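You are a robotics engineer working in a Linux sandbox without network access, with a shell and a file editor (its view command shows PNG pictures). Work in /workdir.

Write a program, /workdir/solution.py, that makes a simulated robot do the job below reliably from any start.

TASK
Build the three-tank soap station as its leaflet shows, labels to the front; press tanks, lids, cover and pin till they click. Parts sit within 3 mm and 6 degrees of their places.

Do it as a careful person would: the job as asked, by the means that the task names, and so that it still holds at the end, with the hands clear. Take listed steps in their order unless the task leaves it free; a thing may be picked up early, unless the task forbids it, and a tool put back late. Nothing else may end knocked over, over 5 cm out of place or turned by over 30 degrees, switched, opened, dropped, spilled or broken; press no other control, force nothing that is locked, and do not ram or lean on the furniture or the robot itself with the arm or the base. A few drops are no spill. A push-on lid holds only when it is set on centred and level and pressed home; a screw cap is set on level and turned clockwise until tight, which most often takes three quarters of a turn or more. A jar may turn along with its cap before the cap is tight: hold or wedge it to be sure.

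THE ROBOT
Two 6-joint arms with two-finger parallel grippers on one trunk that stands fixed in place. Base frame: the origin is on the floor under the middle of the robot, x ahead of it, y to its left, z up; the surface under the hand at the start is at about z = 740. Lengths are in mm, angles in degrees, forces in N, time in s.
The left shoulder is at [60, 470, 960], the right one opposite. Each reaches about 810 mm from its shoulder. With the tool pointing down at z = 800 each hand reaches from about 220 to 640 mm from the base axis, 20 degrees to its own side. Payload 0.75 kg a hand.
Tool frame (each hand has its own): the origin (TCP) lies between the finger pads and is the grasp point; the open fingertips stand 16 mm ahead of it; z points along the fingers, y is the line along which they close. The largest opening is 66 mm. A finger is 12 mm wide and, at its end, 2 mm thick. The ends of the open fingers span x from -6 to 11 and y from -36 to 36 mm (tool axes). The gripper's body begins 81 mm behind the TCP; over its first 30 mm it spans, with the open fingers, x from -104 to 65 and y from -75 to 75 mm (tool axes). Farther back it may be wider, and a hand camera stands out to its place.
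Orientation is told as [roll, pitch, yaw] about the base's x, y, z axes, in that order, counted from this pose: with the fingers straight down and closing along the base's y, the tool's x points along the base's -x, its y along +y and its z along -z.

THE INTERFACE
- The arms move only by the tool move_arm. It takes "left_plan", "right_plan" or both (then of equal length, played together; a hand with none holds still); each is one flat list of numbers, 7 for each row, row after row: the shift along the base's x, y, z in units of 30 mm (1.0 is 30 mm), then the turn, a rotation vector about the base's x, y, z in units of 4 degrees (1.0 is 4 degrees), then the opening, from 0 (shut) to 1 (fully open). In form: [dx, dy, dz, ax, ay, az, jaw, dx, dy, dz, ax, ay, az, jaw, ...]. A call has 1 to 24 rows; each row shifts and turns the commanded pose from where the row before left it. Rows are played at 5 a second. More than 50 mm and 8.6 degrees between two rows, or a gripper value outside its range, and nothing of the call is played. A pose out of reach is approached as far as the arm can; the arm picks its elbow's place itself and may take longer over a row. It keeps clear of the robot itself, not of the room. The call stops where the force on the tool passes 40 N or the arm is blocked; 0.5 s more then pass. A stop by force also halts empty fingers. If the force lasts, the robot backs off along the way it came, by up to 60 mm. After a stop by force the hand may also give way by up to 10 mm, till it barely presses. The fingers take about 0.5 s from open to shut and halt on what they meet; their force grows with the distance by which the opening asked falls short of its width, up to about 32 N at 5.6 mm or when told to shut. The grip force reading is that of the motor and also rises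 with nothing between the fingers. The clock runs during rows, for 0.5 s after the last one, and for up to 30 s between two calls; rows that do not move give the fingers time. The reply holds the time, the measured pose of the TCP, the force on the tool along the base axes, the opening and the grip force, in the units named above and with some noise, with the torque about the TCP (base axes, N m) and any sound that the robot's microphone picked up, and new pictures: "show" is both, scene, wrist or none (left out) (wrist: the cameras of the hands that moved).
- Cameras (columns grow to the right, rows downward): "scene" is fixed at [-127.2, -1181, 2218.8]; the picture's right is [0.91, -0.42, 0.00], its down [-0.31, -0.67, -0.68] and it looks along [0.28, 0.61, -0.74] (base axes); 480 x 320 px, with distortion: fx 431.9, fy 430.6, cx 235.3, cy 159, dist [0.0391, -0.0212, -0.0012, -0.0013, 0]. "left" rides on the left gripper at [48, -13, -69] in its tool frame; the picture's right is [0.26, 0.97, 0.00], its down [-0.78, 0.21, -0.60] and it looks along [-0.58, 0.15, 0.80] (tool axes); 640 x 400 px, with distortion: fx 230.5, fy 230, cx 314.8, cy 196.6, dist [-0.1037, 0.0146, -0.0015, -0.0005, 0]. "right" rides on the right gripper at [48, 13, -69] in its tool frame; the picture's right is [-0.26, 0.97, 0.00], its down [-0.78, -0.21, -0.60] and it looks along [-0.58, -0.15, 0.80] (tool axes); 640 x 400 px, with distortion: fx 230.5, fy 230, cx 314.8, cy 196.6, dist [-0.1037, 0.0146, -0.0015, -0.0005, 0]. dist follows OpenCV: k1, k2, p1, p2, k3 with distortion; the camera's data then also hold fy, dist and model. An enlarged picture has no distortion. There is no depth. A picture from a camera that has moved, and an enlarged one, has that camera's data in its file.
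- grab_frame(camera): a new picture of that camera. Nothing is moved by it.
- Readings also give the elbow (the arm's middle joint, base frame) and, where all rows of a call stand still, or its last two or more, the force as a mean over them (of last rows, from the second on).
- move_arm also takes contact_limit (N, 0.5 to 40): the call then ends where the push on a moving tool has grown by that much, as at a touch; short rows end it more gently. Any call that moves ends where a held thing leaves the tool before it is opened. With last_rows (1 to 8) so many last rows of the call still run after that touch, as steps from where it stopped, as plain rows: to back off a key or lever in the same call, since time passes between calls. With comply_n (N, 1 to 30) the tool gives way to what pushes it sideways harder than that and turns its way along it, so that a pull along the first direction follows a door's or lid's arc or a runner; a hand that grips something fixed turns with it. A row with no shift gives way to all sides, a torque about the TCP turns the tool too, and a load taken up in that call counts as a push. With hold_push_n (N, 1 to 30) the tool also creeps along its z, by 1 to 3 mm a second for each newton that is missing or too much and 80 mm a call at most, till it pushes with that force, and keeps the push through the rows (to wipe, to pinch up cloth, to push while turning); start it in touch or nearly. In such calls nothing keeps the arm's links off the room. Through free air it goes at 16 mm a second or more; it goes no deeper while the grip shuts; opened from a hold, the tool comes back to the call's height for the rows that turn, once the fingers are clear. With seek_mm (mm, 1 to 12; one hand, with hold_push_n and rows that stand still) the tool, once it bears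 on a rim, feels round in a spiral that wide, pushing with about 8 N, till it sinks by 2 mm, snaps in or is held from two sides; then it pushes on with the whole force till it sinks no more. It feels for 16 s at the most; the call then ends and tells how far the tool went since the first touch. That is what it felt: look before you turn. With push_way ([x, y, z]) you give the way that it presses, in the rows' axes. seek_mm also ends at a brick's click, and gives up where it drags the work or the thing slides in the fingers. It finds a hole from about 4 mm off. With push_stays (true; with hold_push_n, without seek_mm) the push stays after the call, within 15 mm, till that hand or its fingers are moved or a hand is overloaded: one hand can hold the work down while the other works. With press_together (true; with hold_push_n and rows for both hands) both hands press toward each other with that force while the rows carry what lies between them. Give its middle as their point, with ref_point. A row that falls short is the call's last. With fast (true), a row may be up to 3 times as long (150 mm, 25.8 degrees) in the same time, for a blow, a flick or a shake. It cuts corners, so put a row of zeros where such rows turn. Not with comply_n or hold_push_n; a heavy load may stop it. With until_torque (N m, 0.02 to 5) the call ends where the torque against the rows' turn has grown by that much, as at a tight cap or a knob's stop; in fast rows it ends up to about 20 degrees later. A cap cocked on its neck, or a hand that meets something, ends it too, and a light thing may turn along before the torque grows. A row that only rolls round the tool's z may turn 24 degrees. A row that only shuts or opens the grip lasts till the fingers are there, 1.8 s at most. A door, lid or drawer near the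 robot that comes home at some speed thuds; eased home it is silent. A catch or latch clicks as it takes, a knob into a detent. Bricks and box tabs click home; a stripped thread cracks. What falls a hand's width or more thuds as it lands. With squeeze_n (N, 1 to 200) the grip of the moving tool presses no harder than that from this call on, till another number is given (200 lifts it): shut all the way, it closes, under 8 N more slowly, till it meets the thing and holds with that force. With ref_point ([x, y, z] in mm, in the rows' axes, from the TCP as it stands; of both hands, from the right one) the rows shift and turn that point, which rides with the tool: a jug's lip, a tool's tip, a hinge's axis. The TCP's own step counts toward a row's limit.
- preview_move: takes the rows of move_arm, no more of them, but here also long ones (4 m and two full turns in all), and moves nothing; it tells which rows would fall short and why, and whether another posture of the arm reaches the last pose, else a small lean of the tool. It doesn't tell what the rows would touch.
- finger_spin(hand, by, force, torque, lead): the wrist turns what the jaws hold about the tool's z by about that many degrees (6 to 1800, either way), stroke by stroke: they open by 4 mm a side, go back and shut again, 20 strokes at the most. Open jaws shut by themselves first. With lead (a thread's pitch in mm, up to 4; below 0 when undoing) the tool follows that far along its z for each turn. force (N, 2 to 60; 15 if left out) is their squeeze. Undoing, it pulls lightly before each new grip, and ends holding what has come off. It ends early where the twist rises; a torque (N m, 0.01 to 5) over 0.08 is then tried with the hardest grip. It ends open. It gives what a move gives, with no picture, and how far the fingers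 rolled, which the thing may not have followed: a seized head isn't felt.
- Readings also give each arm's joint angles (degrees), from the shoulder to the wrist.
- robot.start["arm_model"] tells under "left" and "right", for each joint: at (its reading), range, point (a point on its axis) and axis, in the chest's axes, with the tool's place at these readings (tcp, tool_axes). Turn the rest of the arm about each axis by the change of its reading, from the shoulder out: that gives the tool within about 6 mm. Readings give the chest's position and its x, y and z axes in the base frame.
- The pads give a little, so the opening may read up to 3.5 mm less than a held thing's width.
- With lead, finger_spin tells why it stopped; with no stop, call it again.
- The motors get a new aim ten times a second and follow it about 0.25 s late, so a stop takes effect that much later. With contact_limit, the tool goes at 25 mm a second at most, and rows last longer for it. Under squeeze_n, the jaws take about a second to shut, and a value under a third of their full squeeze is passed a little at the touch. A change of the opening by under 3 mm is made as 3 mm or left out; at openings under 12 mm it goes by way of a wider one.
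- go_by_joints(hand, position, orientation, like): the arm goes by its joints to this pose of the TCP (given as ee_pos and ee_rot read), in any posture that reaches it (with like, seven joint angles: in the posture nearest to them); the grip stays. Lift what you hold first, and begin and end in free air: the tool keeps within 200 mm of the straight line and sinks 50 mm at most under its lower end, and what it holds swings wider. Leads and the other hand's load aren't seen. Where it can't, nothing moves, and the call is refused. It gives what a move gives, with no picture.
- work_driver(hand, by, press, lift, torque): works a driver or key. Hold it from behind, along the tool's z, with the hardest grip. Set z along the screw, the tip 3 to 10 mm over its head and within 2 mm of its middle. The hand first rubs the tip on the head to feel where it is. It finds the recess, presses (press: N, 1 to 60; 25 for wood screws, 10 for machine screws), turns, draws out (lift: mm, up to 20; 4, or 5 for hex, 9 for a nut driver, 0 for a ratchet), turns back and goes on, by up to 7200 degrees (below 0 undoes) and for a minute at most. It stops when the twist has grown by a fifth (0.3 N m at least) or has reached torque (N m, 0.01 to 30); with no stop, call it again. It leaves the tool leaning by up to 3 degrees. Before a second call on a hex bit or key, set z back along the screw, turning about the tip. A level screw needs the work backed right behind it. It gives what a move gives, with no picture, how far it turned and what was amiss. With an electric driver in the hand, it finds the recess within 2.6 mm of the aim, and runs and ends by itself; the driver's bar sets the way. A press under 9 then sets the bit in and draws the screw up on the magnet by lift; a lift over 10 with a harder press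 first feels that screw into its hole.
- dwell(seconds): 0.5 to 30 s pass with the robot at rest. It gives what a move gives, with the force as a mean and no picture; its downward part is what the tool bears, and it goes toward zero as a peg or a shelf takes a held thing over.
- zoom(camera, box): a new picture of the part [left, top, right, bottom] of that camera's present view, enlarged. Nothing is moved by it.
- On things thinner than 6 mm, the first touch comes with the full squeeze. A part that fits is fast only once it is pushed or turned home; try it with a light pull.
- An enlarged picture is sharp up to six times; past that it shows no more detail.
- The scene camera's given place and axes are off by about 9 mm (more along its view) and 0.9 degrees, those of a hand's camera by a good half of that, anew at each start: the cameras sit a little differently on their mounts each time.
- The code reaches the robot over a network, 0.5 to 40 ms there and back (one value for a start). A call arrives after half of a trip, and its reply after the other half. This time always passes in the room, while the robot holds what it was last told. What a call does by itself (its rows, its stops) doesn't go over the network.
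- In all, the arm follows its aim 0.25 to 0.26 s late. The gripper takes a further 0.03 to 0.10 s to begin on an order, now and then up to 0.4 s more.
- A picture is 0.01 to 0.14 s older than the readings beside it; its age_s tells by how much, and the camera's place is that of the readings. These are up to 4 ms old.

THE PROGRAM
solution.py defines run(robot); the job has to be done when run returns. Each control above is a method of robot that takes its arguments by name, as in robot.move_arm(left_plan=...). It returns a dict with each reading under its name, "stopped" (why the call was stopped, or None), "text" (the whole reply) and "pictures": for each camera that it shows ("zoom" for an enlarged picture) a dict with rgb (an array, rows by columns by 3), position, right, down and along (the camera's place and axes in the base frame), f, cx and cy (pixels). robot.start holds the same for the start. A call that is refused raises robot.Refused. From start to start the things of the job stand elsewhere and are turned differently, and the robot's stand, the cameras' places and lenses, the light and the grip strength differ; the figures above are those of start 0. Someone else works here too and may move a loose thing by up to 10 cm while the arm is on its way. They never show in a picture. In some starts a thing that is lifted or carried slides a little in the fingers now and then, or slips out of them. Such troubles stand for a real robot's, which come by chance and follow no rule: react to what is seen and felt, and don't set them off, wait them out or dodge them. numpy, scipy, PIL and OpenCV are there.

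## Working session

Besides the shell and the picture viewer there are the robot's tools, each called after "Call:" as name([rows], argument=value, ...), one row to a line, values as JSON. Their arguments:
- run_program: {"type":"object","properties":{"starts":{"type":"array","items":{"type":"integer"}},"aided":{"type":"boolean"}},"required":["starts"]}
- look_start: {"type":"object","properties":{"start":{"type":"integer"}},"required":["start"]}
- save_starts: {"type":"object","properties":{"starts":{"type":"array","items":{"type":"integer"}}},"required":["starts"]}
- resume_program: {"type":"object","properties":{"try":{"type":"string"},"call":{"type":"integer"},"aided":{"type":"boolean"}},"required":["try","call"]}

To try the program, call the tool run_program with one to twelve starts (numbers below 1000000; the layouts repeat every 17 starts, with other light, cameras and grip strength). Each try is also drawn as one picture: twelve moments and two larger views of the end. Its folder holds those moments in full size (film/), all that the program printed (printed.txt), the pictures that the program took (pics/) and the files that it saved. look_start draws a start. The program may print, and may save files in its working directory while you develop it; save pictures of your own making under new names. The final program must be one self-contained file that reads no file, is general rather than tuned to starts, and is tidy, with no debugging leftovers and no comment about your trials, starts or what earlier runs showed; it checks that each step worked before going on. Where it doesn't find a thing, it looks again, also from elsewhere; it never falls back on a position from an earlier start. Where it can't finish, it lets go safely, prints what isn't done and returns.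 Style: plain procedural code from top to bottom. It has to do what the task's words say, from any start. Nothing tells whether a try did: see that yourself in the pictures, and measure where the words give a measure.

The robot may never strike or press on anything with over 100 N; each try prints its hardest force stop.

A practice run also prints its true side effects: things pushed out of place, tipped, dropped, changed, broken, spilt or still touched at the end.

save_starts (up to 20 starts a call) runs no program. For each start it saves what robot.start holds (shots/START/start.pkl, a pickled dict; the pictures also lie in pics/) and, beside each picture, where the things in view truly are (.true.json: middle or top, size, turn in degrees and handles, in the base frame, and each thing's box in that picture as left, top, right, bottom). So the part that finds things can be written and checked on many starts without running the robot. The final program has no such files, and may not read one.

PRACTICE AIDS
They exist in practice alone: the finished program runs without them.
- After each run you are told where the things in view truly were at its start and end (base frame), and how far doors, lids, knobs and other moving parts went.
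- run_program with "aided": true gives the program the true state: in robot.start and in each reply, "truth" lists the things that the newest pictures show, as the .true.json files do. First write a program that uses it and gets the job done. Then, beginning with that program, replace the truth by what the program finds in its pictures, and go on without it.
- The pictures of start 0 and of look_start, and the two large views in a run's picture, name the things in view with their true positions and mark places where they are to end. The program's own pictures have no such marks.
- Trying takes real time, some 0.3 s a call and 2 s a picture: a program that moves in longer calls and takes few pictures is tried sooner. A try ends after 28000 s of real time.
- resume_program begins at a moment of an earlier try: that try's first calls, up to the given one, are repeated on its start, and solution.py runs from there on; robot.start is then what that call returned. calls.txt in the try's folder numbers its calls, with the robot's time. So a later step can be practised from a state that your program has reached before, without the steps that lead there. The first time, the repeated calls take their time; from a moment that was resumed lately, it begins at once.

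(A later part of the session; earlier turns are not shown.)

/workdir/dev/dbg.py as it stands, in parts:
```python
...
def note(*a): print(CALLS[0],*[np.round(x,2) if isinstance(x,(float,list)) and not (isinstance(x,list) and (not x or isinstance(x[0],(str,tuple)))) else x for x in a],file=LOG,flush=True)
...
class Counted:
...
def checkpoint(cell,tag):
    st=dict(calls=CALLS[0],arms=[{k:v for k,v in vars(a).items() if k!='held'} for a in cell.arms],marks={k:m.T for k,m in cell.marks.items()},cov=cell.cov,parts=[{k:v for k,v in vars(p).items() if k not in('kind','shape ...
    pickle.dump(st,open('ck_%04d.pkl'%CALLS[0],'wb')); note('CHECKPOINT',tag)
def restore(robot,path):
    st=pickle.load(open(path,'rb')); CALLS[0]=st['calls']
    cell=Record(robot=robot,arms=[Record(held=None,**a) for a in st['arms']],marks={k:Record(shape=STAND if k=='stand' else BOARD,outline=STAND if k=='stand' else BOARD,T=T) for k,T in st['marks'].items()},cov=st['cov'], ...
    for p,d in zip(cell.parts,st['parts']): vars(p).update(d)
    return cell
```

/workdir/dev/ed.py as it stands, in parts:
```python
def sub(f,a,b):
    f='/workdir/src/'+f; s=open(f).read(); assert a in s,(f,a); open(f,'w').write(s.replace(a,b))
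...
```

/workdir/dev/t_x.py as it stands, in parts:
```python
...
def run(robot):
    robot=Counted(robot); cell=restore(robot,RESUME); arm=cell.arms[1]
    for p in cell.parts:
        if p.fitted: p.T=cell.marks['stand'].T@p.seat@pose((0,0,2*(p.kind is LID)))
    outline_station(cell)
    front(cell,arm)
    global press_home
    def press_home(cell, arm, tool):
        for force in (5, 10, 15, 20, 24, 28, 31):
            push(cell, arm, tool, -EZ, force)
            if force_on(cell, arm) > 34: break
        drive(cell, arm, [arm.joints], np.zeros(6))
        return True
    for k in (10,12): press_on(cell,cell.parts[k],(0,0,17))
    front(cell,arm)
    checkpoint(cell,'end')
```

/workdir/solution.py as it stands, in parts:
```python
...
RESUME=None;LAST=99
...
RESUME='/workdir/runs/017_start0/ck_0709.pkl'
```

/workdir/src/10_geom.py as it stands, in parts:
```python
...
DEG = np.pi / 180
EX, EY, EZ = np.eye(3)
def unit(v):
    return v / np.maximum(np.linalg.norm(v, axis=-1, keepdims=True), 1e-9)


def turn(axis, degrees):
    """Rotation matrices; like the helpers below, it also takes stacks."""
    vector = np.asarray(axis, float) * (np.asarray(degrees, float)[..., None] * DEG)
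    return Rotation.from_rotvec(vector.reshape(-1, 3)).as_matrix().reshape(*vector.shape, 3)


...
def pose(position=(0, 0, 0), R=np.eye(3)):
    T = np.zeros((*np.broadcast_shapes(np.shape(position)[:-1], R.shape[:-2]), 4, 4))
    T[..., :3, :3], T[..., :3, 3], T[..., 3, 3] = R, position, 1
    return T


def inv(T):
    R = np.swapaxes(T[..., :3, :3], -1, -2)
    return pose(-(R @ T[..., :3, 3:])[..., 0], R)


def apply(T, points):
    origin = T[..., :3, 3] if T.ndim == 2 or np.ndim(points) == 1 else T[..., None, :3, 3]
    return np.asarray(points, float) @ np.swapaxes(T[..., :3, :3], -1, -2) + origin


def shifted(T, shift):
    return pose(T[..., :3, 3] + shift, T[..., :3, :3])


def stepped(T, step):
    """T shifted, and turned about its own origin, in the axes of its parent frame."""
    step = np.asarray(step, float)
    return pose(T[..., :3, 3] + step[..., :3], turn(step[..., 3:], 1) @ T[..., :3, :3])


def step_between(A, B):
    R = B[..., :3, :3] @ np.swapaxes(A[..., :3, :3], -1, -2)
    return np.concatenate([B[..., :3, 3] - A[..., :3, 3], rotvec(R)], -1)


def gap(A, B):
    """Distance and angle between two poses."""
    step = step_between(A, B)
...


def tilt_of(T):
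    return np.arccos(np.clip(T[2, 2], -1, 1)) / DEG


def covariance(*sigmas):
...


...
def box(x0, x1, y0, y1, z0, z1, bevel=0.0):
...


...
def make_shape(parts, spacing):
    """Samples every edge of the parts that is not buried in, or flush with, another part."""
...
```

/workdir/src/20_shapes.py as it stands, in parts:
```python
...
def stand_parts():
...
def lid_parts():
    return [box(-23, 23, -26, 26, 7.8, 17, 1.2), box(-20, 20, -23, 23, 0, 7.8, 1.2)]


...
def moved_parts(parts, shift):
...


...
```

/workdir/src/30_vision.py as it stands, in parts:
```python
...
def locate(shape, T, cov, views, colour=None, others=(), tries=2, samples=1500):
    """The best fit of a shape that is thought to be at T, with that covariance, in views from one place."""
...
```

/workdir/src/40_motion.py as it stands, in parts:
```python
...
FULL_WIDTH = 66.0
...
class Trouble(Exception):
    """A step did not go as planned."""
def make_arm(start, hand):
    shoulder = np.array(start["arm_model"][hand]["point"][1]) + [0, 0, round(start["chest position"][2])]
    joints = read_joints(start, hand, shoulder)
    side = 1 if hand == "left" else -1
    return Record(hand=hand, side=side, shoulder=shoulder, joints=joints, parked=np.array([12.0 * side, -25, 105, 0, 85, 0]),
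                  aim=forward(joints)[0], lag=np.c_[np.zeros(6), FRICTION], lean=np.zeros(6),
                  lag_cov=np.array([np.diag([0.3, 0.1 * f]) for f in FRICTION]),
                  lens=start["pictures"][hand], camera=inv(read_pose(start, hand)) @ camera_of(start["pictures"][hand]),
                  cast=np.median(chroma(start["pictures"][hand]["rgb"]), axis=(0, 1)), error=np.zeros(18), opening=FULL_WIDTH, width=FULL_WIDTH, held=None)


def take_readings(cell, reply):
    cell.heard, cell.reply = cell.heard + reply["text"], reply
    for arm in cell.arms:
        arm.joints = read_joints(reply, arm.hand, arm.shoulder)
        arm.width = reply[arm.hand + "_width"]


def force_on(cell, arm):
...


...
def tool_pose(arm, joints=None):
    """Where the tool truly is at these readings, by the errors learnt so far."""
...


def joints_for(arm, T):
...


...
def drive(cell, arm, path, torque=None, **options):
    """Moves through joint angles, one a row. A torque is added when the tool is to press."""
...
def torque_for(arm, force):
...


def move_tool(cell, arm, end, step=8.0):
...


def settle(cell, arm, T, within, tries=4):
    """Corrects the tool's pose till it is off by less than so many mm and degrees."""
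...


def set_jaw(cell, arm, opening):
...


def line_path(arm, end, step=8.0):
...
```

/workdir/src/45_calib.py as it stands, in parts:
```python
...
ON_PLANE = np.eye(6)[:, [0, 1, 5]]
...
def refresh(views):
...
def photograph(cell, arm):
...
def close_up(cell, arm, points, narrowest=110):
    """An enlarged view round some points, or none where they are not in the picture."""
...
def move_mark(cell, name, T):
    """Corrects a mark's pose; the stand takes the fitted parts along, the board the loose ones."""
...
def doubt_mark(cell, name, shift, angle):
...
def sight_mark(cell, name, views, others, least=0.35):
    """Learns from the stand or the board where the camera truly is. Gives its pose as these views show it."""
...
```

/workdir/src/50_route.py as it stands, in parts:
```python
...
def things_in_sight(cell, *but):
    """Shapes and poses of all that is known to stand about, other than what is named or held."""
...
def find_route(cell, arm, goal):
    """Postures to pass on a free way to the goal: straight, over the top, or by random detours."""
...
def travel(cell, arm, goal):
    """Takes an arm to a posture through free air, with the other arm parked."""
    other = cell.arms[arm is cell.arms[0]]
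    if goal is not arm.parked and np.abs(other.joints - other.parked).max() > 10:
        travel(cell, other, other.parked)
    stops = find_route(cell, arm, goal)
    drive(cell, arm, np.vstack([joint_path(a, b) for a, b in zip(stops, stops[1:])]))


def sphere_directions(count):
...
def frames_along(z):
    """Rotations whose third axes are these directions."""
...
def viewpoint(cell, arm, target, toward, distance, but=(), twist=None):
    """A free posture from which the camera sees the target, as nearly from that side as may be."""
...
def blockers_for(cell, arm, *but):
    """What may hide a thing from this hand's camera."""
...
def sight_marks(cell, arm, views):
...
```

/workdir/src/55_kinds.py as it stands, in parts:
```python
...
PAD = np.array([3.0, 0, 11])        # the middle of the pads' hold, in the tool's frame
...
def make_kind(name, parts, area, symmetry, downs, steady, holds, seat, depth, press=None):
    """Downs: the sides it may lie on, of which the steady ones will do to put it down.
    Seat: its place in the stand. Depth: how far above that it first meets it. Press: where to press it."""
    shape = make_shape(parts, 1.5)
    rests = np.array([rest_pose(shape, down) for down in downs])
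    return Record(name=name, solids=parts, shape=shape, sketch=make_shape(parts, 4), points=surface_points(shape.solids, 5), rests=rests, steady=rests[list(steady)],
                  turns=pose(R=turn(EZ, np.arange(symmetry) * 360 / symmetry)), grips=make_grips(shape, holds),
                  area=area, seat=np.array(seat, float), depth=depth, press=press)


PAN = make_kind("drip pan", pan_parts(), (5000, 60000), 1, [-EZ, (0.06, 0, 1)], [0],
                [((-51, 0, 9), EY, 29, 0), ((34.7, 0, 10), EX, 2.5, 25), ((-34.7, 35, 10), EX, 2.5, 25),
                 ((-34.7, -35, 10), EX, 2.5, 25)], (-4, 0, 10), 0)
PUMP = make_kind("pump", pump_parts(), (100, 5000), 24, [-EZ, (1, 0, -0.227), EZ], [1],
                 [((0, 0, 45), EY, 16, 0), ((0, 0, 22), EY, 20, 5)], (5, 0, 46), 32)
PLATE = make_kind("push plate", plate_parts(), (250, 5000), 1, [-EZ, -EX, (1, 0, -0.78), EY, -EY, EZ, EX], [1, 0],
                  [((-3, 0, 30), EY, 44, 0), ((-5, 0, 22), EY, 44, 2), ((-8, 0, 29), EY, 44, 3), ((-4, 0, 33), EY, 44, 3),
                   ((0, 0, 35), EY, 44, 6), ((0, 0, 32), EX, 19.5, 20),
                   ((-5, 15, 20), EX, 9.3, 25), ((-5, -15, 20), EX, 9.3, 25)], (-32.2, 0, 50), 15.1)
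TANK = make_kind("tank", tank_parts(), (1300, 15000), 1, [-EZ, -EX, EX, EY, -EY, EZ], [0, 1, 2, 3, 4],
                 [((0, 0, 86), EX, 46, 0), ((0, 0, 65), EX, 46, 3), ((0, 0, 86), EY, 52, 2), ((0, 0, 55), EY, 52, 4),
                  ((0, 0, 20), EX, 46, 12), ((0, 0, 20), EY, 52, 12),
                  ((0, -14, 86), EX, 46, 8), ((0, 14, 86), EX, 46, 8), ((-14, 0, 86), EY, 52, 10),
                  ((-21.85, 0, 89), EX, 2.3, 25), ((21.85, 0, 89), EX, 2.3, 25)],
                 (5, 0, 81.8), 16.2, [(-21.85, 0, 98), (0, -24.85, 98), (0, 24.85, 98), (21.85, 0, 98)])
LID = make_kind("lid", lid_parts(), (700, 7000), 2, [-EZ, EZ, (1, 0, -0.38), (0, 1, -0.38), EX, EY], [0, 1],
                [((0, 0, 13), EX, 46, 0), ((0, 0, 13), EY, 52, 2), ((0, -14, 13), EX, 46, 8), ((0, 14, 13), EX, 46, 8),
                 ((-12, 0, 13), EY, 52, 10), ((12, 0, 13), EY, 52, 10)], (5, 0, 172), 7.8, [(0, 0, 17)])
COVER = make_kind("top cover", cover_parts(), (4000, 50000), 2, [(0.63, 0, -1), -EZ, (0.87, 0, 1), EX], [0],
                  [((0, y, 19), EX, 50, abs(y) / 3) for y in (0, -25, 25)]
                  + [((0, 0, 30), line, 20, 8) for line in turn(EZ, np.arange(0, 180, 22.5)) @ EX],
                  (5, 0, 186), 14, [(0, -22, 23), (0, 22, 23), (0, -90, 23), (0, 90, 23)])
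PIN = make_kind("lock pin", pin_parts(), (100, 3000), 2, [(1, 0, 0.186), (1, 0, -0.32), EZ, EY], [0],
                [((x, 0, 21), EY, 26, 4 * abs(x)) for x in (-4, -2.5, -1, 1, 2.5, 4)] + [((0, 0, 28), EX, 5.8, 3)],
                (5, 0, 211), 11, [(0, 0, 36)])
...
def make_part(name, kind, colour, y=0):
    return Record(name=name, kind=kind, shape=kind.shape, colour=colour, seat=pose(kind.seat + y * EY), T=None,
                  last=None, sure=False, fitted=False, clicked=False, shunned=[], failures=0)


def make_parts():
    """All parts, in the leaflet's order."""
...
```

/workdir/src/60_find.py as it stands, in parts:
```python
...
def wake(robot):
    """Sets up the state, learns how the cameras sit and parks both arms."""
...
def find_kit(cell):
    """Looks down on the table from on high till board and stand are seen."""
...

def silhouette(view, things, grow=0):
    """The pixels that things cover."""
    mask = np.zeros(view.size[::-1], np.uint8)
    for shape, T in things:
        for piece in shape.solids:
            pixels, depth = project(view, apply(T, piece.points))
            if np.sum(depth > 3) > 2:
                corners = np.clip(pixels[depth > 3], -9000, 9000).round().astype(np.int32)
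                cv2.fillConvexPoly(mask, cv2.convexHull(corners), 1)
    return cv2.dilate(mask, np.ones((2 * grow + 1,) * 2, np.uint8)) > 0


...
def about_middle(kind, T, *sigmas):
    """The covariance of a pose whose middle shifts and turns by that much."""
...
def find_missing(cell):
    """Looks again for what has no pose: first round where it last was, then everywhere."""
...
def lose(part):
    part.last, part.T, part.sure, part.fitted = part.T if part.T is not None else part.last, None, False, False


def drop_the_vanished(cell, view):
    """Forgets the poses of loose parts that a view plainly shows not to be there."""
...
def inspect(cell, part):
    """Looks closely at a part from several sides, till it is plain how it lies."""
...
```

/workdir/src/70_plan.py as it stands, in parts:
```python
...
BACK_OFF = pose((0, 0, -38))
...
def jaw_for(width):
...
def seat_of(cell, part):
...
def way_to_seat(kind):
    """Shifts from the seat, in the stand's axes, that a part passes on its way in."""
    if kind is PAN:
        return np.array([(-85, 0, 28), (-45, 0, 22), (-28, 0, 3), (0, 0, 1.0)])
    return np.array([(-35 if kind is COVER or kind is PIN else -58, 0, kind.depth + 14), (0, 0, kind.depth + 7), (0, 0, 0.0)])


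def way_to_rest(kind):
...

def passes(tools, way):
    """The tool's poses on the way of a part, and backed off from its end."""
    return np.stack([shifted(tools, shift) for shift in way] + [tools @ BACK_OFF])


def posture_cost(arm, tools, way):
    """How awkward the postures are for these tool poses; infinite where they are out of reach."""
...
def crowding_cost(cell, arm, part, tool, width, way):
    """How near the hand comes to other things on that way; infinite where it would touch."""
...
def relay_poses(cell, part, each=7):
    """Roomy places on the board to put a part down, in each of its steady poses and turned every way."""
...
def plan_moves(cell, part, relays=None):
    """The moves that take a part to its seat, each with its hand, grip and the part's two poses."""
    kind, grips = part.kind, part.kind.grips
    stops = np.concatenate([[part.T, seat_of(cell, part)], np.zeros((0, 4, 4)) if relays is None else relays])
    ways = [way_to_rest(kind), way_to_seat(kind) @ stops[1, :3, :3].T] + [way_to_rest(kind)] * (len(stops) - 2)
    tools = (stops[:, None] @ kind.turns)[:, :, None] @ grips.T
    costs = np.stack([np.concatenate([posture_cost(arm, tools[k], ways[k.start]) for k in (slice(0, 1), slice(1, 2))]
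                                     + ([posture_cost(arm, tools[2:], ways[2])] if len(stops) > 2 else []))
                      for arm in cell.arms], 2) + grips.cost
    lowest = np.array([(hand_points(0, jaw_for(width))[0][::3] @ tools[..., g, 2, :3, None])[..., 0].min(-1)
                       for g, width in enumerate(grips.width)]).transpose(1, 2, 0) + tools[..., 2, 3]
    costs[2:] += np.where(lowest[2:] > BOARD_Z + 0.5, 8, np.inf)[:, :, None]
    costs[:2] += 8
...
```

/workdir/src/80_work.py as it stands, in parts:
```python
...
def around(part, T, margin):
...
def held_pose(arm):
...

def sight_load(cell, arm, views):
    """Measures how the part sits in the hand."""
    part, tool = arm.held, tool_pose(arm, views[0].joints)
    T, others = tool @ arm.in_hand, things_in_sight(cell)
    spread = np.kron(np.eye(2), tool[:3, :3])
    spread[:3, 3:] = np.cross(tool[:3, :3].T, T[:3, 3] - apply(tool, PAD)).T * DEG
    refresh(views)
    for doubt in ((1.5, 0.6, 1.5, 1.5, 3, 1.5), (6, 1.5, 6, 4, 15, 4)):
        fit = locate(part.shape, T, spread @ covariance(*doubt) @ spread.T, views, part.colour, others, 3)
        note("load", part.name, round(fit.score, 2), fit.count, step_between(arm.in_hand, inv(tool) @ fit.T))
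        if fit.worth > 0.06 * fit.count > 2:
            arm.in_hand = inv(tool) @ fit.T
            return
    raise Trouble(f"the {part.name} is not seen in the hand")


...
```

View /workdir/dev/m.png

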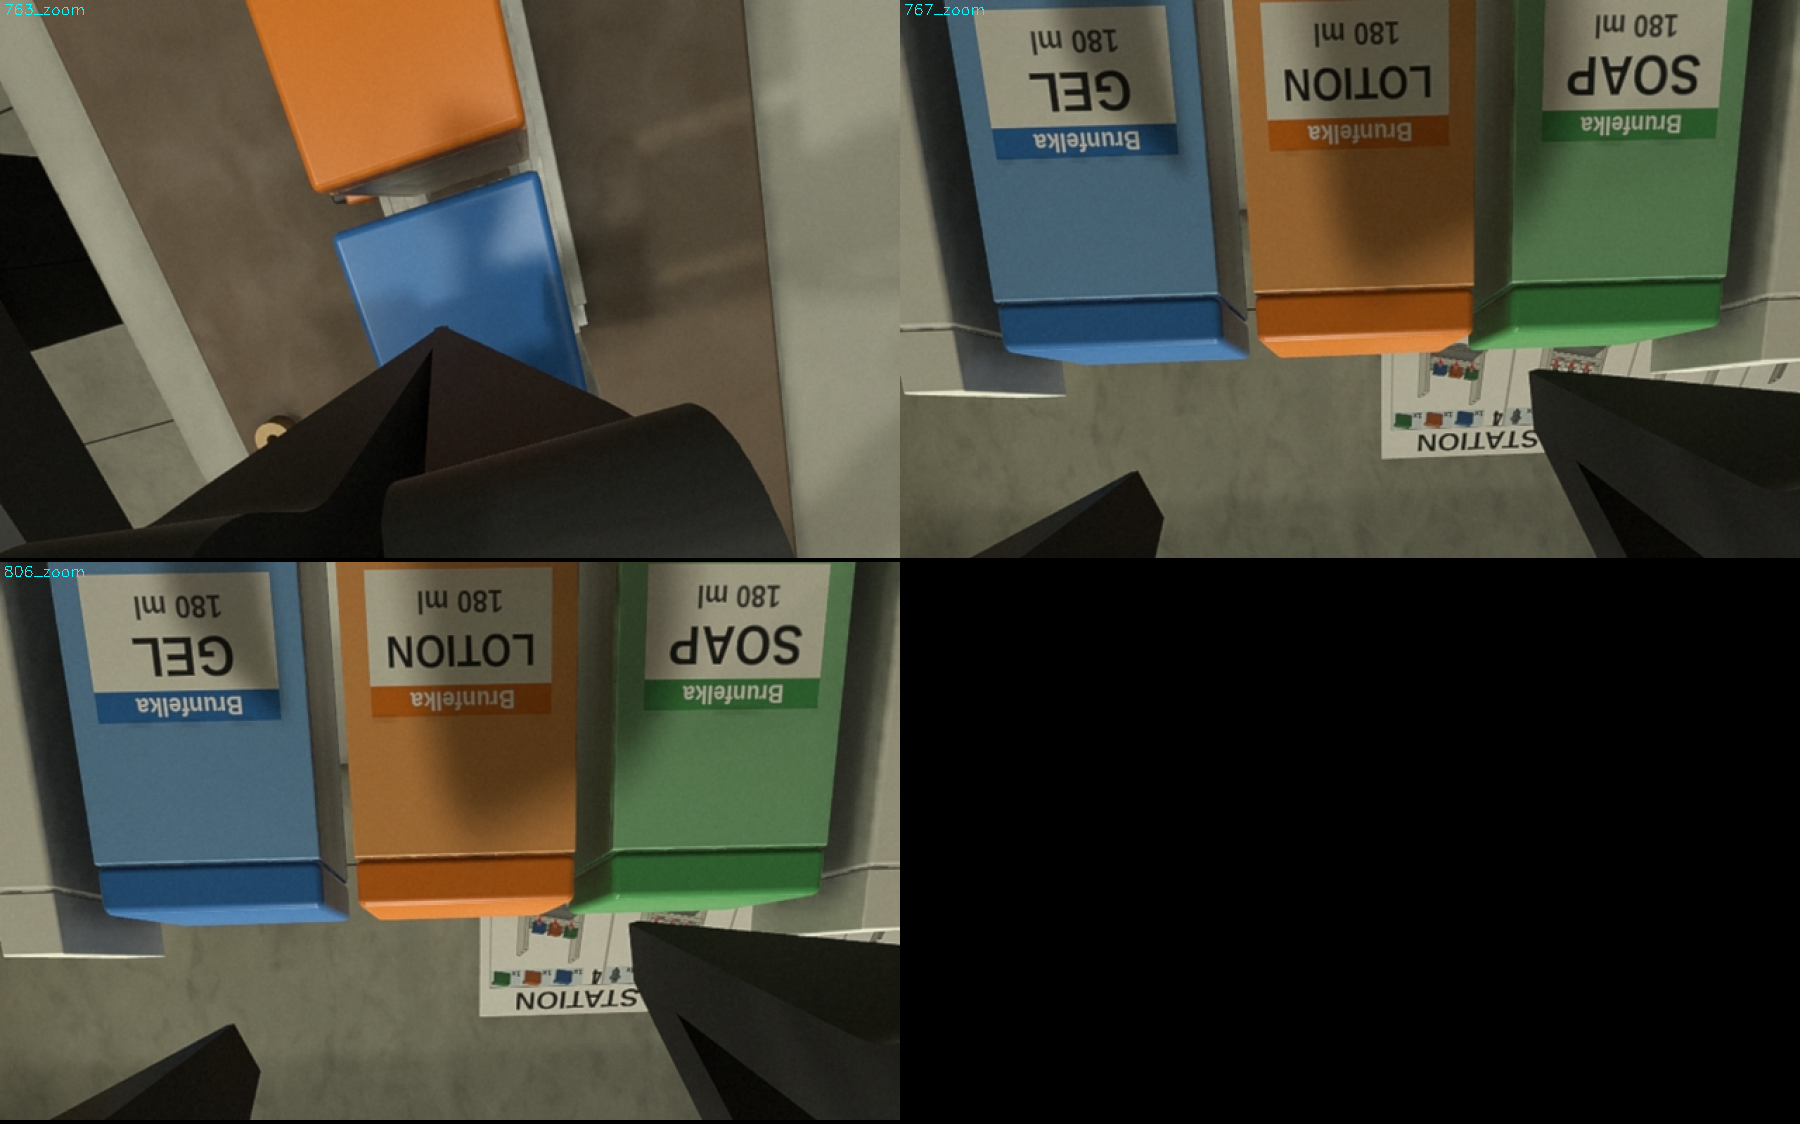

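```bash
cd /workdir
python3 - <<'E'
exec(open('dev/ed.py').read())
sub('20_shapes.py','return [box(-23, 23, -26, 26, 7.8, 17, 1.2), box(-20, 20, -23, 23, 0, 7.8, 1.2)]','return [box(-23, 23, -26, 26, 6.3, 17, 1.4), box(-20, 20, -23, 23, 0, 6.3, 1.0)]')
sub('55_kinds.py','''                [((0, 0, 13), EX, 46, 0), ((0, 0, 13), EY, 52, 2), ((0, -14, 13), EX, 46, 8), ((0, 14, 13), EX, 46, 8),
                 ((-12, 0, 13), EY, 52, 10), ((12, 0, 13), EY, 52, 10)], (5, 0, 172), 7.8, [(0, 0, 17)])''',
'''                [((0, 0, 14), EX, 46, 0), ((0, 0, 14), EY, 52, 2), ((0, -14, 14), EX, 46, 8), ((0, 14, 14), EX, 46, 8),
                 ((-12, 0, 14), EY, 52, 10), ((12, 0, 14), EY, 52, 10)], (5, 0, 174), 6, [(0, 0, 17)])''')
sub('55_kinds.py','''(5, 0, 81.8), 16.2, [(-21.85, 0, 98), (0, -24.85, 98), (0, 24.85, 98), (21.85, 0, 98)])''','''(5, 0, 81.8), 16.2, [])''')
sub('55_kinds.py','''last=None, sure=False, fitted=False, clicked=False, shunned=[], failures=0)''','''last=None, sure=False, fitted=False, clicked=False, done=False, shunned=[], failures=0)''')
sub('55_kinds.py','''Depth: how far above that it first meets it. Press: where to press it."""''','''Depth: how far above that it first meets it.
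    Press: for a part that clicks, the points where a fingertip can press it."""''')
sub('40_motion.py','''error=np.zeros(18), opening=FULL_WIDTH, width=FULL_WIDTH, held=None)''','''error=np.zeros(18),
                  opening=FULL_WIDTH, width=FULL_WIDTH, held=None, way_back=[])''')
sub('40_motion.py','''    cell.heard, cell.reply = cell.heard + reply["text"], reply
''','''    cell.heard, cell.reply = cell.heard + reply["text"], reply
    if "heard" in reply["text"] or reply["stopped"]: note("HEARD", [l for l in reply["text"].split("\\n") if not l.startswith(("left", "right", "chest", "time_s"))], reply["stopped"])
''')
sub('50_route.py','''    stops = find_route(cell, arm, goal)
''','''    stops, arm.way_back = find_route(cell, arm, goal), []
''')
sub('70_plan.py','''np.array([(-35 if kind is COVER or kind is PIN else -58, 0, kind.depth + 14), (0, 0, kind.depth + 7), (0, 0, 0.0)])''',
'''np.array([(-35 if kind is PIN else -58, 0, kind.depth + 16), (0, 0, kind.depth + 8), (0, 0, 0.0)])''')
sub('70_plan.py','''def passes(tools, way):''','''def way_from(cell, part):
    """Shifts that a part passes as it is taken up, the last first: a pan in the stand is drawn out."""
    if part.kind is PAN and gap(part.T, seat_of(cell, part))[0] < 45:
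        return (way_to_seat(PAN) - EZ) @ part.T[:3, :3].T
    return way_to_rest(part.kind)


def passes(tools, way):''')
sub('70_plan.py','ways = [way_to_rest(kind), way_to_seat','ways = [way_from(cell, part), way_to_seat')
sub('60_find.py','''def silhouette(''','''def find_stand(cell):
    """Looks down on the stand from on high, in case it has been moved."""
    stand, board = cell.marks["stand"], cell.marks["board"]
    for arm, toward in itertools.product(sorted(cell.arms, key=lambda arm: arm.held is not None), (-0.7, -0.2)):
        posture = viewpoint(cell, arm, apply(stand.T, (0, 0, 80)), (toward, 0.4 * arm.side, 1), 340, [stand, *cell.parts], 0)
        if posture is None:
            continue
        travel(cell, arm, posture)
        views = [photograph(cell, arm)]
        sight_mark(cell, "board", views, blockers_for(cell, arm, board))
        loose = blockers_for(cell, arm, stand, *[part for part in cell.parts if part.fitted])
        fits = [locate(stand.outline, stand.T, covariance(8, 8, 1, 0.3, 0.3, 3), views, others=loose)]
        if fits[0].score < 0.42:
            fits += [locate(stand.outline, shifted(stand.T, (x, y, 0)), covariance(22, 22, 1, 0.3, 0.3, 10), views,
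                            others=loose, samples=4000) for x in range(-90, 91, 45) for y in range(-90, 91, 45)]
        fit = max(fits, key=lambda fit: fit.worth)
        note("find stand", round(fits[0].score, 2), round(fit.score, 2), fit.count, step_between(stand.T, fit.T))
        if fit.score > 0.36 and fit.count > 150:
            move_mark(cell, "stand", stepped(stand.T, ON_PLANE @ ON_PLANE.T @ step_between(stand.T, fit.T)))
            doubt_mark(cell, "stand", 2.0, 0.7)
            sight_mark(cell, "stand", views, blockers_for(cell, arm, stand))
            return
    raise Trouble("the stand is not seen")


def silhouette(''')
sub('60_find.py','''    part.last, part.T, part.sure, part.fitted = part.T if part.T is not None else part.last, None, False, False''',
'''    part.last, part.T = part.last if part.T is None else part.T, None
    part.sure = part.fitted = part.clicked = part.done = False''')
s=open('src/80_work.py').read()
head=s[:s.index('def sight_load')]
open('src/80_work.py','w').write(head+'''def still_holds(arm):
    return arm.held is not None and arm.width > max(arm.grip_width - 6, 0.4)


def sight_load(cell, arm, views):
    """Measures how the part sits in the hand. Tells whether it was seen there."""
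    part, tool = arm.held, tool_pose(arm, views[0].joints)
    if not still_holds(arm):
        raise Trouble(f"the {part.name} has slipped out of the fingers")
    T, others = tool @ arm.in_hand, things_in_sight(cell)
    spread = np.kron(np.eye(2), tool[:3, :3])
    spread[:3, 3:] = np.cross(tool[:3, :3].T, T[:3, 3] - apply(tool, PAD)).T * DEG
    refresh(views)
    fits = []
    for doubt in ((1.5, 0.6, 1.5, 1.5, 3, 1.5), (6, 1.5, 6, 4, 15, 4)):
        fits.append(locate(part.shape, T, spread @ covariance(*doubt) @ spread.T, views, part.colour, others, 3))
        note("load", part.name, round(fits[-1].score, 2), fits[-1].count, step_between(arm.in_hand, inv(tool) @ fits[-1].T))
        if fits[0].worth > 0.2 * fits[0].count:
            break
    fit = fits[-1] if fits[-1].worth > fits[0].worth + 0.04 * fits[0].count else fits[0]
    if fit.worth > 0.06 * fit.count > 2:
        arm.in_hand = inv(tool) @ fit.T
    return fit.worth > 0.06 * fit.count > 2


def take(cell, part, move):
    """Comes up to a part, looks at it once more, grips it and lifts it."""
    arm, known = move.arm, [other for other in cell.parts if other.T is not None]
    part.T, arm.opening = part.T @ move.twist, jaw_for(move.width)
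    travel(cell, arm, joints_for(arm, part.T @ move.grip @ BACK_OFF))
    wide = photograph(cell, arm)
    sight_marks(cell, arm, [wide])
    drop_the_vanished(cell, wide)
    if any(other.T is None for other in known):
        raise Trouble("something has been moved")
    fit = locate(part.shape, part.T, about_middle(part.kind, part.T, 2.5, 2.5, 2, 1.5, 1.5, 2.5),
                 close_up(cell, arm, around(part, part.T, 12)) or [wide], part.colour, things_in_sight(cell, part), 3)
    note("take", part.name, round(fit.score, 2), fit.count, step_between(part.T, fit.T))
    part.sure = False
    if fit.worth < 0.05 * fit.count + 1:
        raise Trouble(f"the {part.name} does not lie as it did")
    part.T, tool, way = fit.T, fit.T @ move.grip, way_from(cell, part)
    arm.way_back = [tool @ BACK_OFF]
    move_tool(cell, arm, tool @ pose((0, 0, -16)))
    settle(cell, arm, tool @ pose((0, 0, -16)), 1.5)
    move_tool(cell, arm, tool, 5.0)
    settle(cell, arm, tool, 1.0, 3)
    note("at grip", step_between(tool, tool_pose(arm)))
    set_jaw(cell, arm, 0.0)
    note("width", arm.width, move.width)
    if not max(move.width - 4.5, 0.4) < arm.width < move.width + 2:
        raise Trouble(f"the fingers missed the {part.name}")
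    slip = step_between(inv(move.grip), inv(tool_pose(arm)) @ part.T)
    arm.held, arm.in_hand, arm.grip_width = part, stepped(inv(move.grip), slip * [1, 0, 1, 0, 0, 0]), move.width
    arm.way_back = [shifted(tool, shift) for shift in way[-2::-1]]
    move_tool(cell, arm, shifted(tool_pose(arm), 6 * unit(way[-2])), 3.0)
    draw_back(cell, arm)
    if not sight_load(cell, arm, close_up(cell, arm, around(part, held_pose(arm), 10))):
        raise Trouble(f"the {part.name} is not seen in the hand")


def draw_back(cell, arm):
    """Takes the hand out to free air by the way that was noted as it went in."""
    while arm.way_back:
        move_tool(cell, arm, arm.way_back[0], 6.0)
        del arm.way_back[0]


def release(cell, arm):
    """Opens the fingers a little and draws the hand back."""
    arm.held.T, arm.held = held_pose(arm), None
    arm.way_back = [tool_pose(arm) @ pose((0, 0, -10)), tool_pose(arm) @ BACK_OFF]
    set_jaw(cell, arm, jaw_for(arm.grip_width - 3))
    draw_back(cell, arm)


def put_down(cell, arm, T):
    part, above = arm.held, shifted(T, way_to_rest(arm.held.kind)[0])
    travel(cell, arm, joints_for(arm, above @ inv(arm.in_hand)))
    views = [photograph(cell, arm)]
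    sight_marks(cell, arm, views)
    seen = sight_load(cell, arm, views)
    tool, arm.way_back = T @ inv(arm.in_hand), [above @ inv(arm.in_hand)]
    move_tool(cell, arm, shifted(tool, 6 * EZ))
    settle(cell, arm, shifted(tool, 6 * EZ), 1.5)
    push(cell, arm, shifted(tool, -1.5 * EZ), -EZ, 0.0)
    note("put", step_between(T, held_pose(arm)))
    drive(cell, arm, [arm.joints], np.zeros(6))
    release(cell, arm)
    part.T, part.sure, part.shunned = T, seen, [entry for entry in part.shunned if entry[2] == 1]


def set_aside(cell, arm):
    """Puts the held part on a free spot that the present grip allows, or else back where it was."""
    part, way = arm.held, way_to_rest(arm.held.kind)
    spots = (relay_poses(cell, part, 3)[:, None] @ part.kind.turns).reshape(-1, 4, 4)
    tools = spots @ inv(arm.in_hand)
    costs = posture_cost(arm, tools, way) + 60 * (1 + tools[:, 2, 2])
    free = (spots[i] for i in np.argsort(costs)[:100]
            if costs[i] < np.inf and crowding_cost(cell, arm, part, tools[i], arm.grip_width, way) < 30)
    put_down(cell, arm, next(free, part.T))
    part.sure = False


def outline_station(cell):
    """Adds the parts that are firmly in place to the edges by which the stand is sighted."""
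    firm = [moved_parts(part.kind.solids, part.seat[:3, 3]) for part in cell.parts
            if part.done and part.kind not in (PAN, PLATE)]
    cell.marks["stand"].outline = make_shape(sum(firm, stand_parts()), 3)


def sight_stand(cell, arm, views):
    return sight_mark(cell, "stand", views, blockers_for(cell, arm, cell.marks["stand"]), 0.3)


def aim_at_seat(cell, arm, seat, must_see):
    """The tool's pose that seats the held part, from pictures that show both it and the stand."""
    part, wide = arm.held, photograph(cell, arm)
    near = np.vstack([around(part, held_pose(arm), 15), around(part, cell.marks["stand"].T @ seat, 15)])
    views = [wide] + close_up(cell, arm, near)
    stand = sight_stand(cell, arm, views)
    if not sight_load(cell, arm, views) and must_see:
        raise Trouble(f"the {part.name} is not seen in the hand")
    if stand is None and must_see:
        raise Trouble("the stand is not seen where it was")
    return (cell.marks["stand"].T if stand is None else stand) @ seat @ inv(arm.in_hand)


def push(cell, arm, tool, way, force):
    """Drives the tool toward a pose with that much force on top. Gives how far it stays short."""
    path = line_path(arm, tool, 4.0)
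    drive(cell, arm, np.vstack([path, path[-1:]]), torque_for(arm, way * force))
    miss = step_between(tool_pose(arm), tool)
    note("push", force, miss, cell.reply[arm.hand + "_contact_force"], arm.width)
    return miss[:3] @ way


def feel_in(cell, arm, tool, depth):
    """Lowers the part till it has entered its hole, trying round the aim where it sits on the rim."""
    back, across = cell.marks["stand"].T[:3, :2].T
    for x, y in ((0, 0), (0, 0), (0.9, 0), (-0.9, 0), (0, 1.2), (0, -1.2), (1.8, 0.6), (-1.8, -0.6)):
        aim = shifted(tool, x * back + y * across)
        above = shifted(aim, (depth + 3) * EZ)
        move_tool(cell, arm, above, 4.0)
        settle(cell, arm, above, 0.8, 3)
        note("above", step_between(above, tool_pose(arm)))
        entered = shifted(aim, max(depth - 8, 0) * EZ)
        if any(push(cell, arm, entered, -EZ, force) < 3 + (depth > 8) for force in (1.5, 4.0)):
            return aim
    raise Trouble(f"the {arm.held.name} does not find its hole")


def press_home(cell, arm, tool, full):
    """Presses down harder and harder: in full, or till a snap is heard. Tells whether one was."""
    cell.heard = ""
    try:
        for force in (5, 10, 15, 20, 24, 27, 30):
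            push(cell, arm, shifted(tool, EZ * max(tool_pose(arm)[2, 3] - tool[2, 3] - 2, 0)), -EZ, force)
            if force_on(cell, arm) > 32 or (not full and force > 12 and "snap" in cell.heard):
                break
    except Trouble as trouble:
        print(trouble)
    drive(cell, arm, [arm.joints], torque_for(arm, -3 * EZ))
    return "snap" in cell.heard


def insert(cell, arm, seat):
    """Carries the held part to the stand and works it into its seat (a pose in the stand's frame)."""
    part, kind = arm.held, arm.held.kind
    way = [pose(shift) @ seat for shift in way_to_seat(kind)]
    travel(cell, arm, joints_for(arm, cell.marks["stand"].T @ way[0] @ inv(arm.in_hand)))
    over = aim_at_seat(cell, arm, way[1], True)
    arm.way_back = [over, tool_pose(arm)]
    move_tool(cell, arm, over)
    tool = aim_at_seat(cell, arm, seat, False)
    if kind is PAN:
        back = cell.marks["stand"].T[:3, 0]
        for shift in (-28 * back + 3 * EZ, -12 * back + 1.5 * EZ):
            move_tool(cell, arm, shifted(tool, shift), 5.0)
            settle(cell, arm, shifted(tool, shift), 0.8)
        push(cell, arm, shifted(tool, -0.3 * EZ), back, 0.0)
    else:
        tool = feel_in(cell, arm, tool, kind.depth)
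        push(cell, arm, tool, -EZ, 2.0)
    if kind.press is None:
        drive(cell, arm, [arm.joints], np.zeros(6))
    else:
        part.clicked = any(press_home(cell, arm, tool, False) for _ in range(2))
    part.fitted = True
    doubt_mark(cell, "stand", 1.0, 0.4)
    release(cell, arm)


def pressing_pose(cell, part, spot):
    """The hand and the tool pose in which the shut fingertips best reach a spot from above."""
    ways = sphere_directions(160)
    R = (frames_along(-ways[ways[:, 2] > 0.55])[:, None] @ turn(EZ, np.arange(0, 360, 30))).reshape(-1, 3, 3)
    tips = np.array([(-2, 0, 16), (8.1, 0, 16)]) @ R.transpose(0, 2, 1)
    lower = 0.5 + np.clip((tips[:, 0, 2] - tips[:, 1, 2]) / 3, -0.5, 0.5)[:, None]
    tools = pose(spot - (1 - lower) * tips[:, 0] - lower * tips[:, 1], R)
    way, offers = np.array([(0, 0, 25), (0, 0, 4.0)]), []
    for arm in cell.arms:
        swing = np.abs(joints_for(arm, tools) - arm.joints).sum(1)
        costs = posture_cost(arm, tools, way) + 60 * (1 + R[:, 2, 2]) + 0.05 * swing
        for i in np.argsort(costs)[:12]:
            if np.isfinite(costs[i]):
                offers.append((costs[i] + crowding_cost(cell, arm, None, shifted(tools[i], 3 * EZ), 0, way), arm, tools[i]))
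    cost, arm, tool = min(offers, key=lambda offer: offer[0], default=(np.inf, None, None))
    if cost == np.inf:
        raise Trouble(f"no hand can press on the {part.name}")
    return arm, tool


def press_on(cell, part, point):
    """Presses a part home with the tips of the shut fingers."""
    arm, tool = pressing_pose(cell, part, apply(part.T, point))
    tool, arm.opening = inv(part.T) @ tool, jaw_for(20)
    travel(cell, arm, joints_for(arm, shifted(part.T @ tool, 28 * EZ)))
    sight_stand(cell, arm, [photograph(cell, arm)])
    set_jaw(cell, arm, 0.0)
    tool = part.T @ tool
    move_tool(cell, arm, shifted(tool, 7 * EZ))
    settle(cell, arm, shifted(tool, 7 * EZ), 1.2)
    arm.way_back = [shifted(tool, 12 * EZ), shifted(tool, 30 * EZ)]
    push(cell, arm, tool, -EZ, 1.0)
    part.clicked |= press_home(cell, arm, shifted(tool, -4 * EZ), part.kind is not PIN)
    doubt_mark(cell, "stand", 0.7, 0.3)
    draw_back(cell, arm)


def seen_in_stand(cell, part, toward):
    """The pose of a fitted part in the stand's frame, seen from one side; none where it is not seen."""
    stand, target = cell.marks["stand"], apply(seat_of(cell, part), part.shape.centre)
    for arm in sorted(cell.arms, key=lambda arm: -np.abs(arm.joints - arm.parked).max()):
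        side = stand.T[:3, :3] @ np.multiply(toward, (1, arm.side, 1))
        posture = viewpoint(cell, arm, target, side, 170 + 0.5 * part.shape.radius, [stand, *cell.parts])
        if posture is not None:
            break
    else:
        return None
    arm.opening = FULL_WIDTH
    travel(cell, arm, posture)
    views = [photograph(cell, arm)] + close_up(cell, arm, around(part, part.T, 35))
    seen = sight_stand(cell, arm, views)
    if seen is None:
        find_stand(cell)
        return None
    T = seen @ inv(stand.T) @ part.T
    fit = locate(part.shape, T, about_middle(part.kind, T, 1.5, 1.5, 2.5, 2, 2, 2), views, part.colour,
                 things_in_sight(cell, part), 3)
    note("seat", part.name, round(fit.score, 2), fit.count, round(fit.worth), step_between(nearest_seat(part, inv(seen) @ fit.T), inv(seen) @ fit.T))
    return inv(seen) @ fit.T if fit.worth > 0.06 * fit.count + 2 else None


def nearest_seat(part, T):
    seats = part.seat @ part.kind.turns
    return seats[gap(seats, T)[1].argmin()]


def seat_miss(cell, part):
    """How far the part's middle is from its place (in the stand's axes) and how far it is turned."""
    miss = np.full(3, np.inf), np.inf
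    for toward in ((-1, 0.3, 0.75), (-1, -0.2, 0.45), (-0.7, 0.6, 0.9)):
        if (T := seen_in_stand(cell, part, toward)) is not None:
            seat, part.T = nearest_seat(part, T), cell.marks["stand"].T @ T
            miss = apply(T, part.shape.centre) - apply(seat, part.shape.centre), gap(seat, T)[1]
            if sits_home(*miss):
                part.T = cell.marks["stand"].T @ seat
                break
    return miss


def sits_home(shift, angle):
    return np.linalg.norm(shift) < 2.2 and angle < 4.5


def secure(cell, part):
    """Checks a part in its seat, presses it again if need be, and gives it up for taking anew if that fails."""
    kind = part.kind
    if part.clicked and kind in (LID, COVER):
        press_on(cell, part, kind.press[0])
    for again in range(4):
        shift, angle = seat_miss(cell, part)
        if sits_home(shift, angle) and (part.clicked or not kind.press):
            break
        entered = np.linalg.norm(shift[:2]) < 4 and shift[2] < kind.depth - 1 and angle < 8
        if again == 3 or not kind.press or not entered:
            break
        press_on(cell, part, kind.press[(again + 1) % len(kind.press)])
    if not sits_home(shift, angle) and not (part.clicked and shift[2] < 3):
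        part.fitted = part.sure = part.clicked = part.done = False
        raise Trouble(f"the {part.name} does not sit in its place")
    part.done = True
    outline_station(cell)


def fit_part(cell, part):
    """Takes a part from where it lies to its seat."""
    while not part.fitted:
        if not part.sure:
            inspect(cell, part)
        moves = plan_moves(cell, part)
        if moves is None:
            part.sure = False
            raise Trouble(f"no grip takes the {part.name} to its seat")
        move = moves[0]
        note("plan", part.name, [(m.arm.hand, m.width, round(tilt_of(m.end @ m.grip)), round(tilt_of(m.end))) for m in moves])
        hand, seat = int(move.arm is cell.arms[1]), inv(cell.marks["stand"].T) @ move.end
        part.shunned.append((hand, move.grip, 0, 25))
        take(cell, part, move)
        if not move.final:
            put_down(cell, move.arm, move.end)
            continue
        part.shunned = [entry for entry in part.shunned if entry[2] == 1] + [(hand, move.grip, 1, 25)]
        try:
            insert(cell, move.arm, seat)
        except Trouble as trouble:
            if not still_holds(move.arm):
                raise
            print(trouble)
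            draw_back(cell, move.arm)
            find_stand(cell)
            insert(cell, move.arm, seat)
    secure(cell, part)


def recover(cell):
    """Brings the hands out to free air, empty."""
    for arm in cell.arms:
        if arm.held is not None and not still_holds(arm):
            arm.held.T = held_pose(arm)
            lose(arm.held)
            arm.held = None
        if arm.held is None and arm.way_back and arm.opening == 0 and arm.width > 1:
            set_jaw(cell, arm, jaw_for(arm.width))
        draw_back(cell, arm)
        if arm.held is not None:
            set_aside(cell, arm)


def do_step(cell, parts):
    """Fits the parts of one step of the leaflet, in whatever order works."""
    troubled = False
    while todo := [part for part in parts if not part.done]:
        part = min(todo, key=lambda part: (part.failures, part.T is None))
        if part.failures > 11:
            raise Trouble(f"the {part.name} could not be fitted")
        try:
            if troubled:
                recover(cell)
            troubled = False
            checkpoint(cell, part.name)
            if part.T is None or any(other.T is None and other.last is not None for other in cell.parts):
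                find_missing(cell)
            if part.T is None:
                raise Trouble(f"the {part.name} is not found")
            fit_part(cell, part)
        except Trouble as trouble:
            print(trouble)
            note("TROUBLE", trouble)
            part.failures, troubled = part.failures + 1, True
''')
s=open('dev/dbg.py').read()
s=s.replace("Record(held=None,**a)","Record(**{'held':None,'way_back':[],**a})").replace("    return cell\n","    for p in cell.parts:\n        if p.fitted and 'done' not in st['parts'][0]: p.done=True; p.T=cell.marks['stand'].T@nearest_seat(p,inv(cell.marks['stand'].T)@p.T)\n    for p,q in zip(cell.parts,make_parts()): p.seat=q.seat\n    outline_station(cell)\n    return cell\n")
open('dev/dbg.py','w').write(s)
E
cat > dev/t_work.py <<'E'
import traceback
def run(robot):
    robot=Counted(robot)
    try:
        if RESUME: cell=restore(robot,RESUME)
        else:
            cell=wake(robot); find_kit(cell); find_missing(cell)
        for kind in (PAN,PUMP,PLATE,TANK,LID,COVER,PIN)[:LAST]:
            do_step(cell,[p for p in cell.parts if p.kind is kind])
        for arm in cell.arms: travel(cell,arm,arm.parked)
    except Exception as e:
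        print('END',e); note(traceback.format_exc())
    checkpoint(cell,'end')
E
python3 dev/build.py dev/dbg.py dev/t_work.py "RESUME='/workdir/runs/017_start0/ck_0709.pkl'"
```

```text
2060 lines
```

Call:
resume_program(try="017_start0", call=709)

```text
start 0: the program ran to its end; ended at 1220 s after 103 calls; force stops 0; side effects: none; picture: runs/019_start0/film.png
truly, at the start (base frame, mm): drip pan middle [532.0, 196.0, 758.0], turned -83.0 degrees; pump unit middle [295.0, 305.0, 778.0], turned -90.0 degrees; green push plate middle [383.0, 103.0, 771.0], turned 71.0 degrees; pump unit middle [343.0, 286.0, 776.0], turned -89.0 degrees; orange push plate middle [383.0, 310.0, 772.0], turned -90.0 degrees; pump unit middle [329.0, 155.0, 776.0], turned -94.0 degrees; blue push plate middle [418.0, 220.0, 768.0], turned 157.0 degrees; soap tank middle [530.0, -469.0, 774.0], turned 152.0 degrees; soap lid middle [425.0, -330.0, 758.0], turned -90.0 degrees; lotion tank middle [540.0, -240.0, 799.0], turned -90.0 degrees; lotion lid middle [408.0, -415.0, 758.0], turned 35.0 degrees; gel tank middle [540.0, -330.0, 799.0], turned -90.0 degrees; gel lid middle [340.0, -178.0, 758.0], turned 74.0 degrees; top cover middle [315.0, -330.0, 772.0], turned -90.0 degrees; lock pin middle [399.0, -226.0, 756.0], turned 41.0 degrees; tank stand middle [445.0, -50.0, 850.0], turned -90.0 degrees
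truly, at the end (base frame, mm): drip pan middle [427.0, -50.0, 768.0], turned -90.0 degrees; green push plate middle [413.0, 11.0, 818.0], turned -90.0 degrees; orange push plate middle [413.0, -49.0, 818.0], turned -90.0 degrees; soap tank middle [450.0, 10.0, 881.0], turned -92.0 degrees; soap lid middle [450.0, 10.0, 933.0], turned -92.0 degrees; lotion tank middle [450.0, -50.0, 881.0], turned -90.0 degrees; lotion lid middle [450.0, -50.0, 933.0], turned -90.0 degrees; gel tank middle [451.0, -110.0, 881.0], turned -90.0 degrees; gel lid middle [451.0, -110.0, 933.0], turned 90.0 degrees; top cover middle [450.0, -50.0, 956.0], turned 90.0 degrees; lock pin middle [450.0, -50.0, 981.0], turned 90.0 degrees
```

```bash
cd /workdir && grep -v "   drive\| board " runs/019_start0/log.txt | cut -c1-200
```

```text
709 CHECKPOINT top cover
714 inspect top cover 2 0.58 144 68 1
714 plan top cover [('right', np.float64(50.0), 140, 0)]
716 stand right 0.0 0 [0. 0. 0. 0. 0. 0.] [0.7 0.6 0.6 0.1 0.1 0.1]
717 take top cover 0.8 391 [ 2.2 -2.5 -2.5  0.2  0.8 -0.2]
720 at grip [ 0.3 -0.5 -0.6  0.1 -0.3 -0.1]
721 width 49.3 50.0
724 load top cover 0.77 294 [ 0.   0.2  0.4 -0.1  0.3 -0.1]
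728 stand right 0.37 904 [-0.4  0.5 -0.5 -0.   0.   0.3] [0.7 0.6 0.6 0.1 0.1 0.1]
728 load top cover 0.67 602 [-0.  -0.   0.1  0.   0.   0.1]
731 stand right 0.0 0 [0. 0. 0. 0. 0. 0.] [0.5 0.5 0.5 0.1 0.1 0.1]
731 load top cover 0.62 598 [ 0.2 -0.1  0.2  0.1  0.3  0.1]
735 above [ 0.3 -0.6  0.1 -0.   0.1 -0. ]
736 push 1.5 [ 0.3  0.6 -1.1  0.2 -0.2 -0.1] [-2.1 -0.9 -1.8] 49.3
737 push 2.0 [-0.1  0.  -2.7  0.  -0.  -0.1] [-0.2 -1.2  2.6] 49.3
738 push 5 [-0.2  0.1 -1.8 -0.1 -0.  -0. ] [ 0.5 -0.3  5.4] 49.3
739 push 10 [-0.1  0.  -1.8  0.   0.  -0.1] [-2.3 -1.5  9.8] 49.3
740 HEARD ['heard: snap'] None
740 push 15 [ 0.   0.3 -1.1  0.1 -0.  -0. ] [-3.1 -3.9 16.4] 49.3
746 stand right 0.0 0 [0. 0. 0. 0. 0. 0.] [1.2 1.2 0.5 0.1 0.1 0.4]
749 push 1.0 [-0.6 -0.4 -3.1 -0.1  0.1  0.3] [4.1 3.3 2.5] 0.0
750 push 5 [-0.6 -0.3 -1.7 -0.4  0.2  0.1] [-0.5  0.3  3.9] 0.0
751 push 10 [-0.6 -0.5 -2.1 -0.1  0.3  0.1] [-2.9 -0.9  7.9] 0.0
752 push 15 [-0.7 -0.5 -1.8  0.   0.4  0.2] [ 1.7  0.6 20.1] 0.0
753 push 20 [-0.7 -0.5 -2.   0.   0.3  0.2] [-1.5 -2.3 20.9] 0.0
754 push 24 [-0.7 -0.6 -2.   0.   0.4  0.1] [ 0.5  0.  27.5] 0.0
755 push 27 [-0.6 -0.5 -2.1  0.   0.4  0.1] [-3.6 -2.6 26.6] 0.0
756 push 30 [-0.7 -0.6 -1.9 -0.1  0.4 -0. ] [-0.1  0.6 35.1] 0.0
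762 stand right 0.4 1438 [ 1.  -0.6  1.   0.  -0.1  0.1] [1.4 1.5 0.7 0.1 0.1 0.5]
762 seat top cover 0.61 1080 404 [ 0.  -0.1  1.   0.  -1.   0.1]
762 CHECKPOINT lock pin
767 inspect lock pin 2 0.36 57 -4 102
767 plan lock pin [('right', np.float64(26.0), 100, 0)]
769 stand right 0.28 58 [-2.1 -0.5 -1.1 -0.1  0.1 -0.4] [0.7 0.7 0.6 0.1 0.1 0.2]
770 take lock pin 0.42 145 [-0.7 -0.8 -2.1 -0.3 -1.  -0.7]
775 at grip [ 0.9 -0.8  0.5 -0.1 -0.1 -0.3]
776 width 25.2 26.0
779 load lock pin 0.32 149 [ 1.6  0.3  0.7 -3.4  0.1 -0.5]
779 load lock pin 0.33 150 [ 1.6  0.3  0.7 -4.2  0.2 -0.6]
784 stand right 0.3 428 [ 0.6  2.4  2.2  0.6 -0.3 -0. ] [0.6 0.7 0.6 0.1 0.1 0.2]
784 load lock pin 0.33 291 [-0.2 -0.2  0.7 -0.8 -1.9 -0.6]
784 load lock pin 0.33 295 [-0.2 -0.2  0.7 -1.1 -1.9 -0.7]
787 stand right 0.24 351 [ 0.4  0.1  0.3  0.1 -0.  -0.1] [0.5 0.5 0.5 0.1 0.1 0.1]
787 load lock pin 0.34 286 [ 0.2  0.  -0.4  0.7  0.3 -0.2]
787 load lock pin 0.34 286 [ 0.2  0.1 -0.5  1.2  0.3 -0.1]
791 above [-0.   0.8  0.3  0.3 -0.  -0.1]
792 push 1.5 [-0.6  0.6 -5.3  0.   0.3  0.1] [-2.9 -3.3  2.5] 24.8
793 push 4.0 [-0.6  0.5 -3.2  0.3  0.2  0.1] [-2.6 -3.   5.2] 24.8
794 push 2.0 [-0.6  0.5 -6.1  0.3  0.4  0. ] [-2.8 -4.4  3. ] 24.8
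795 push 5 [-0.5  0.6 -2.   0.4  0.3  0.1] [-0.2 -0.4  6.2] 24.8
796 push 10 [-0.3  0.6 -0.9  0.3  0.1  0.1] [-1.1 -2.7 10.6] 24.8
797 HEARD ['heard: snap'] None
797 push 15 [-0.6  0.3  2.1  0.5 -0.2  0.1] [ 1.   0.6 16.5] 24.8
804 stand right 0.41 1511 [-0.6 -1.1 -0.  -0.1 -0.1  0.1] [1.2 1.2 0.6 0.1 0.1 0.4]
804 seat lock pin 0.41 234 51 [ 6.2  1.4 -2.9  1.6 -2.5  1.8]
807 stand right 0.43 1039 [ 0.   0.9  1.7  0.  -0.3 -0.1] [0.6 0.6 0.5 0.1 0.1 0.1]
807 seat lock pin 0.33 232 35 [ 9.5 -2.5 -3.6 -0.1 -2.1  0. ]
810 stand right 0.41 1218 [ 1.  -0.6 -0.2  0.  -0.  -0.3] [0.7 0.6 0.6 0.1 0.1 0.1]
810 seat lock pin 0.49 190 56 [ 4.6  2.8 -5.5  0.6 -0.4 -0.1]
812 CHECKPOINT end
```

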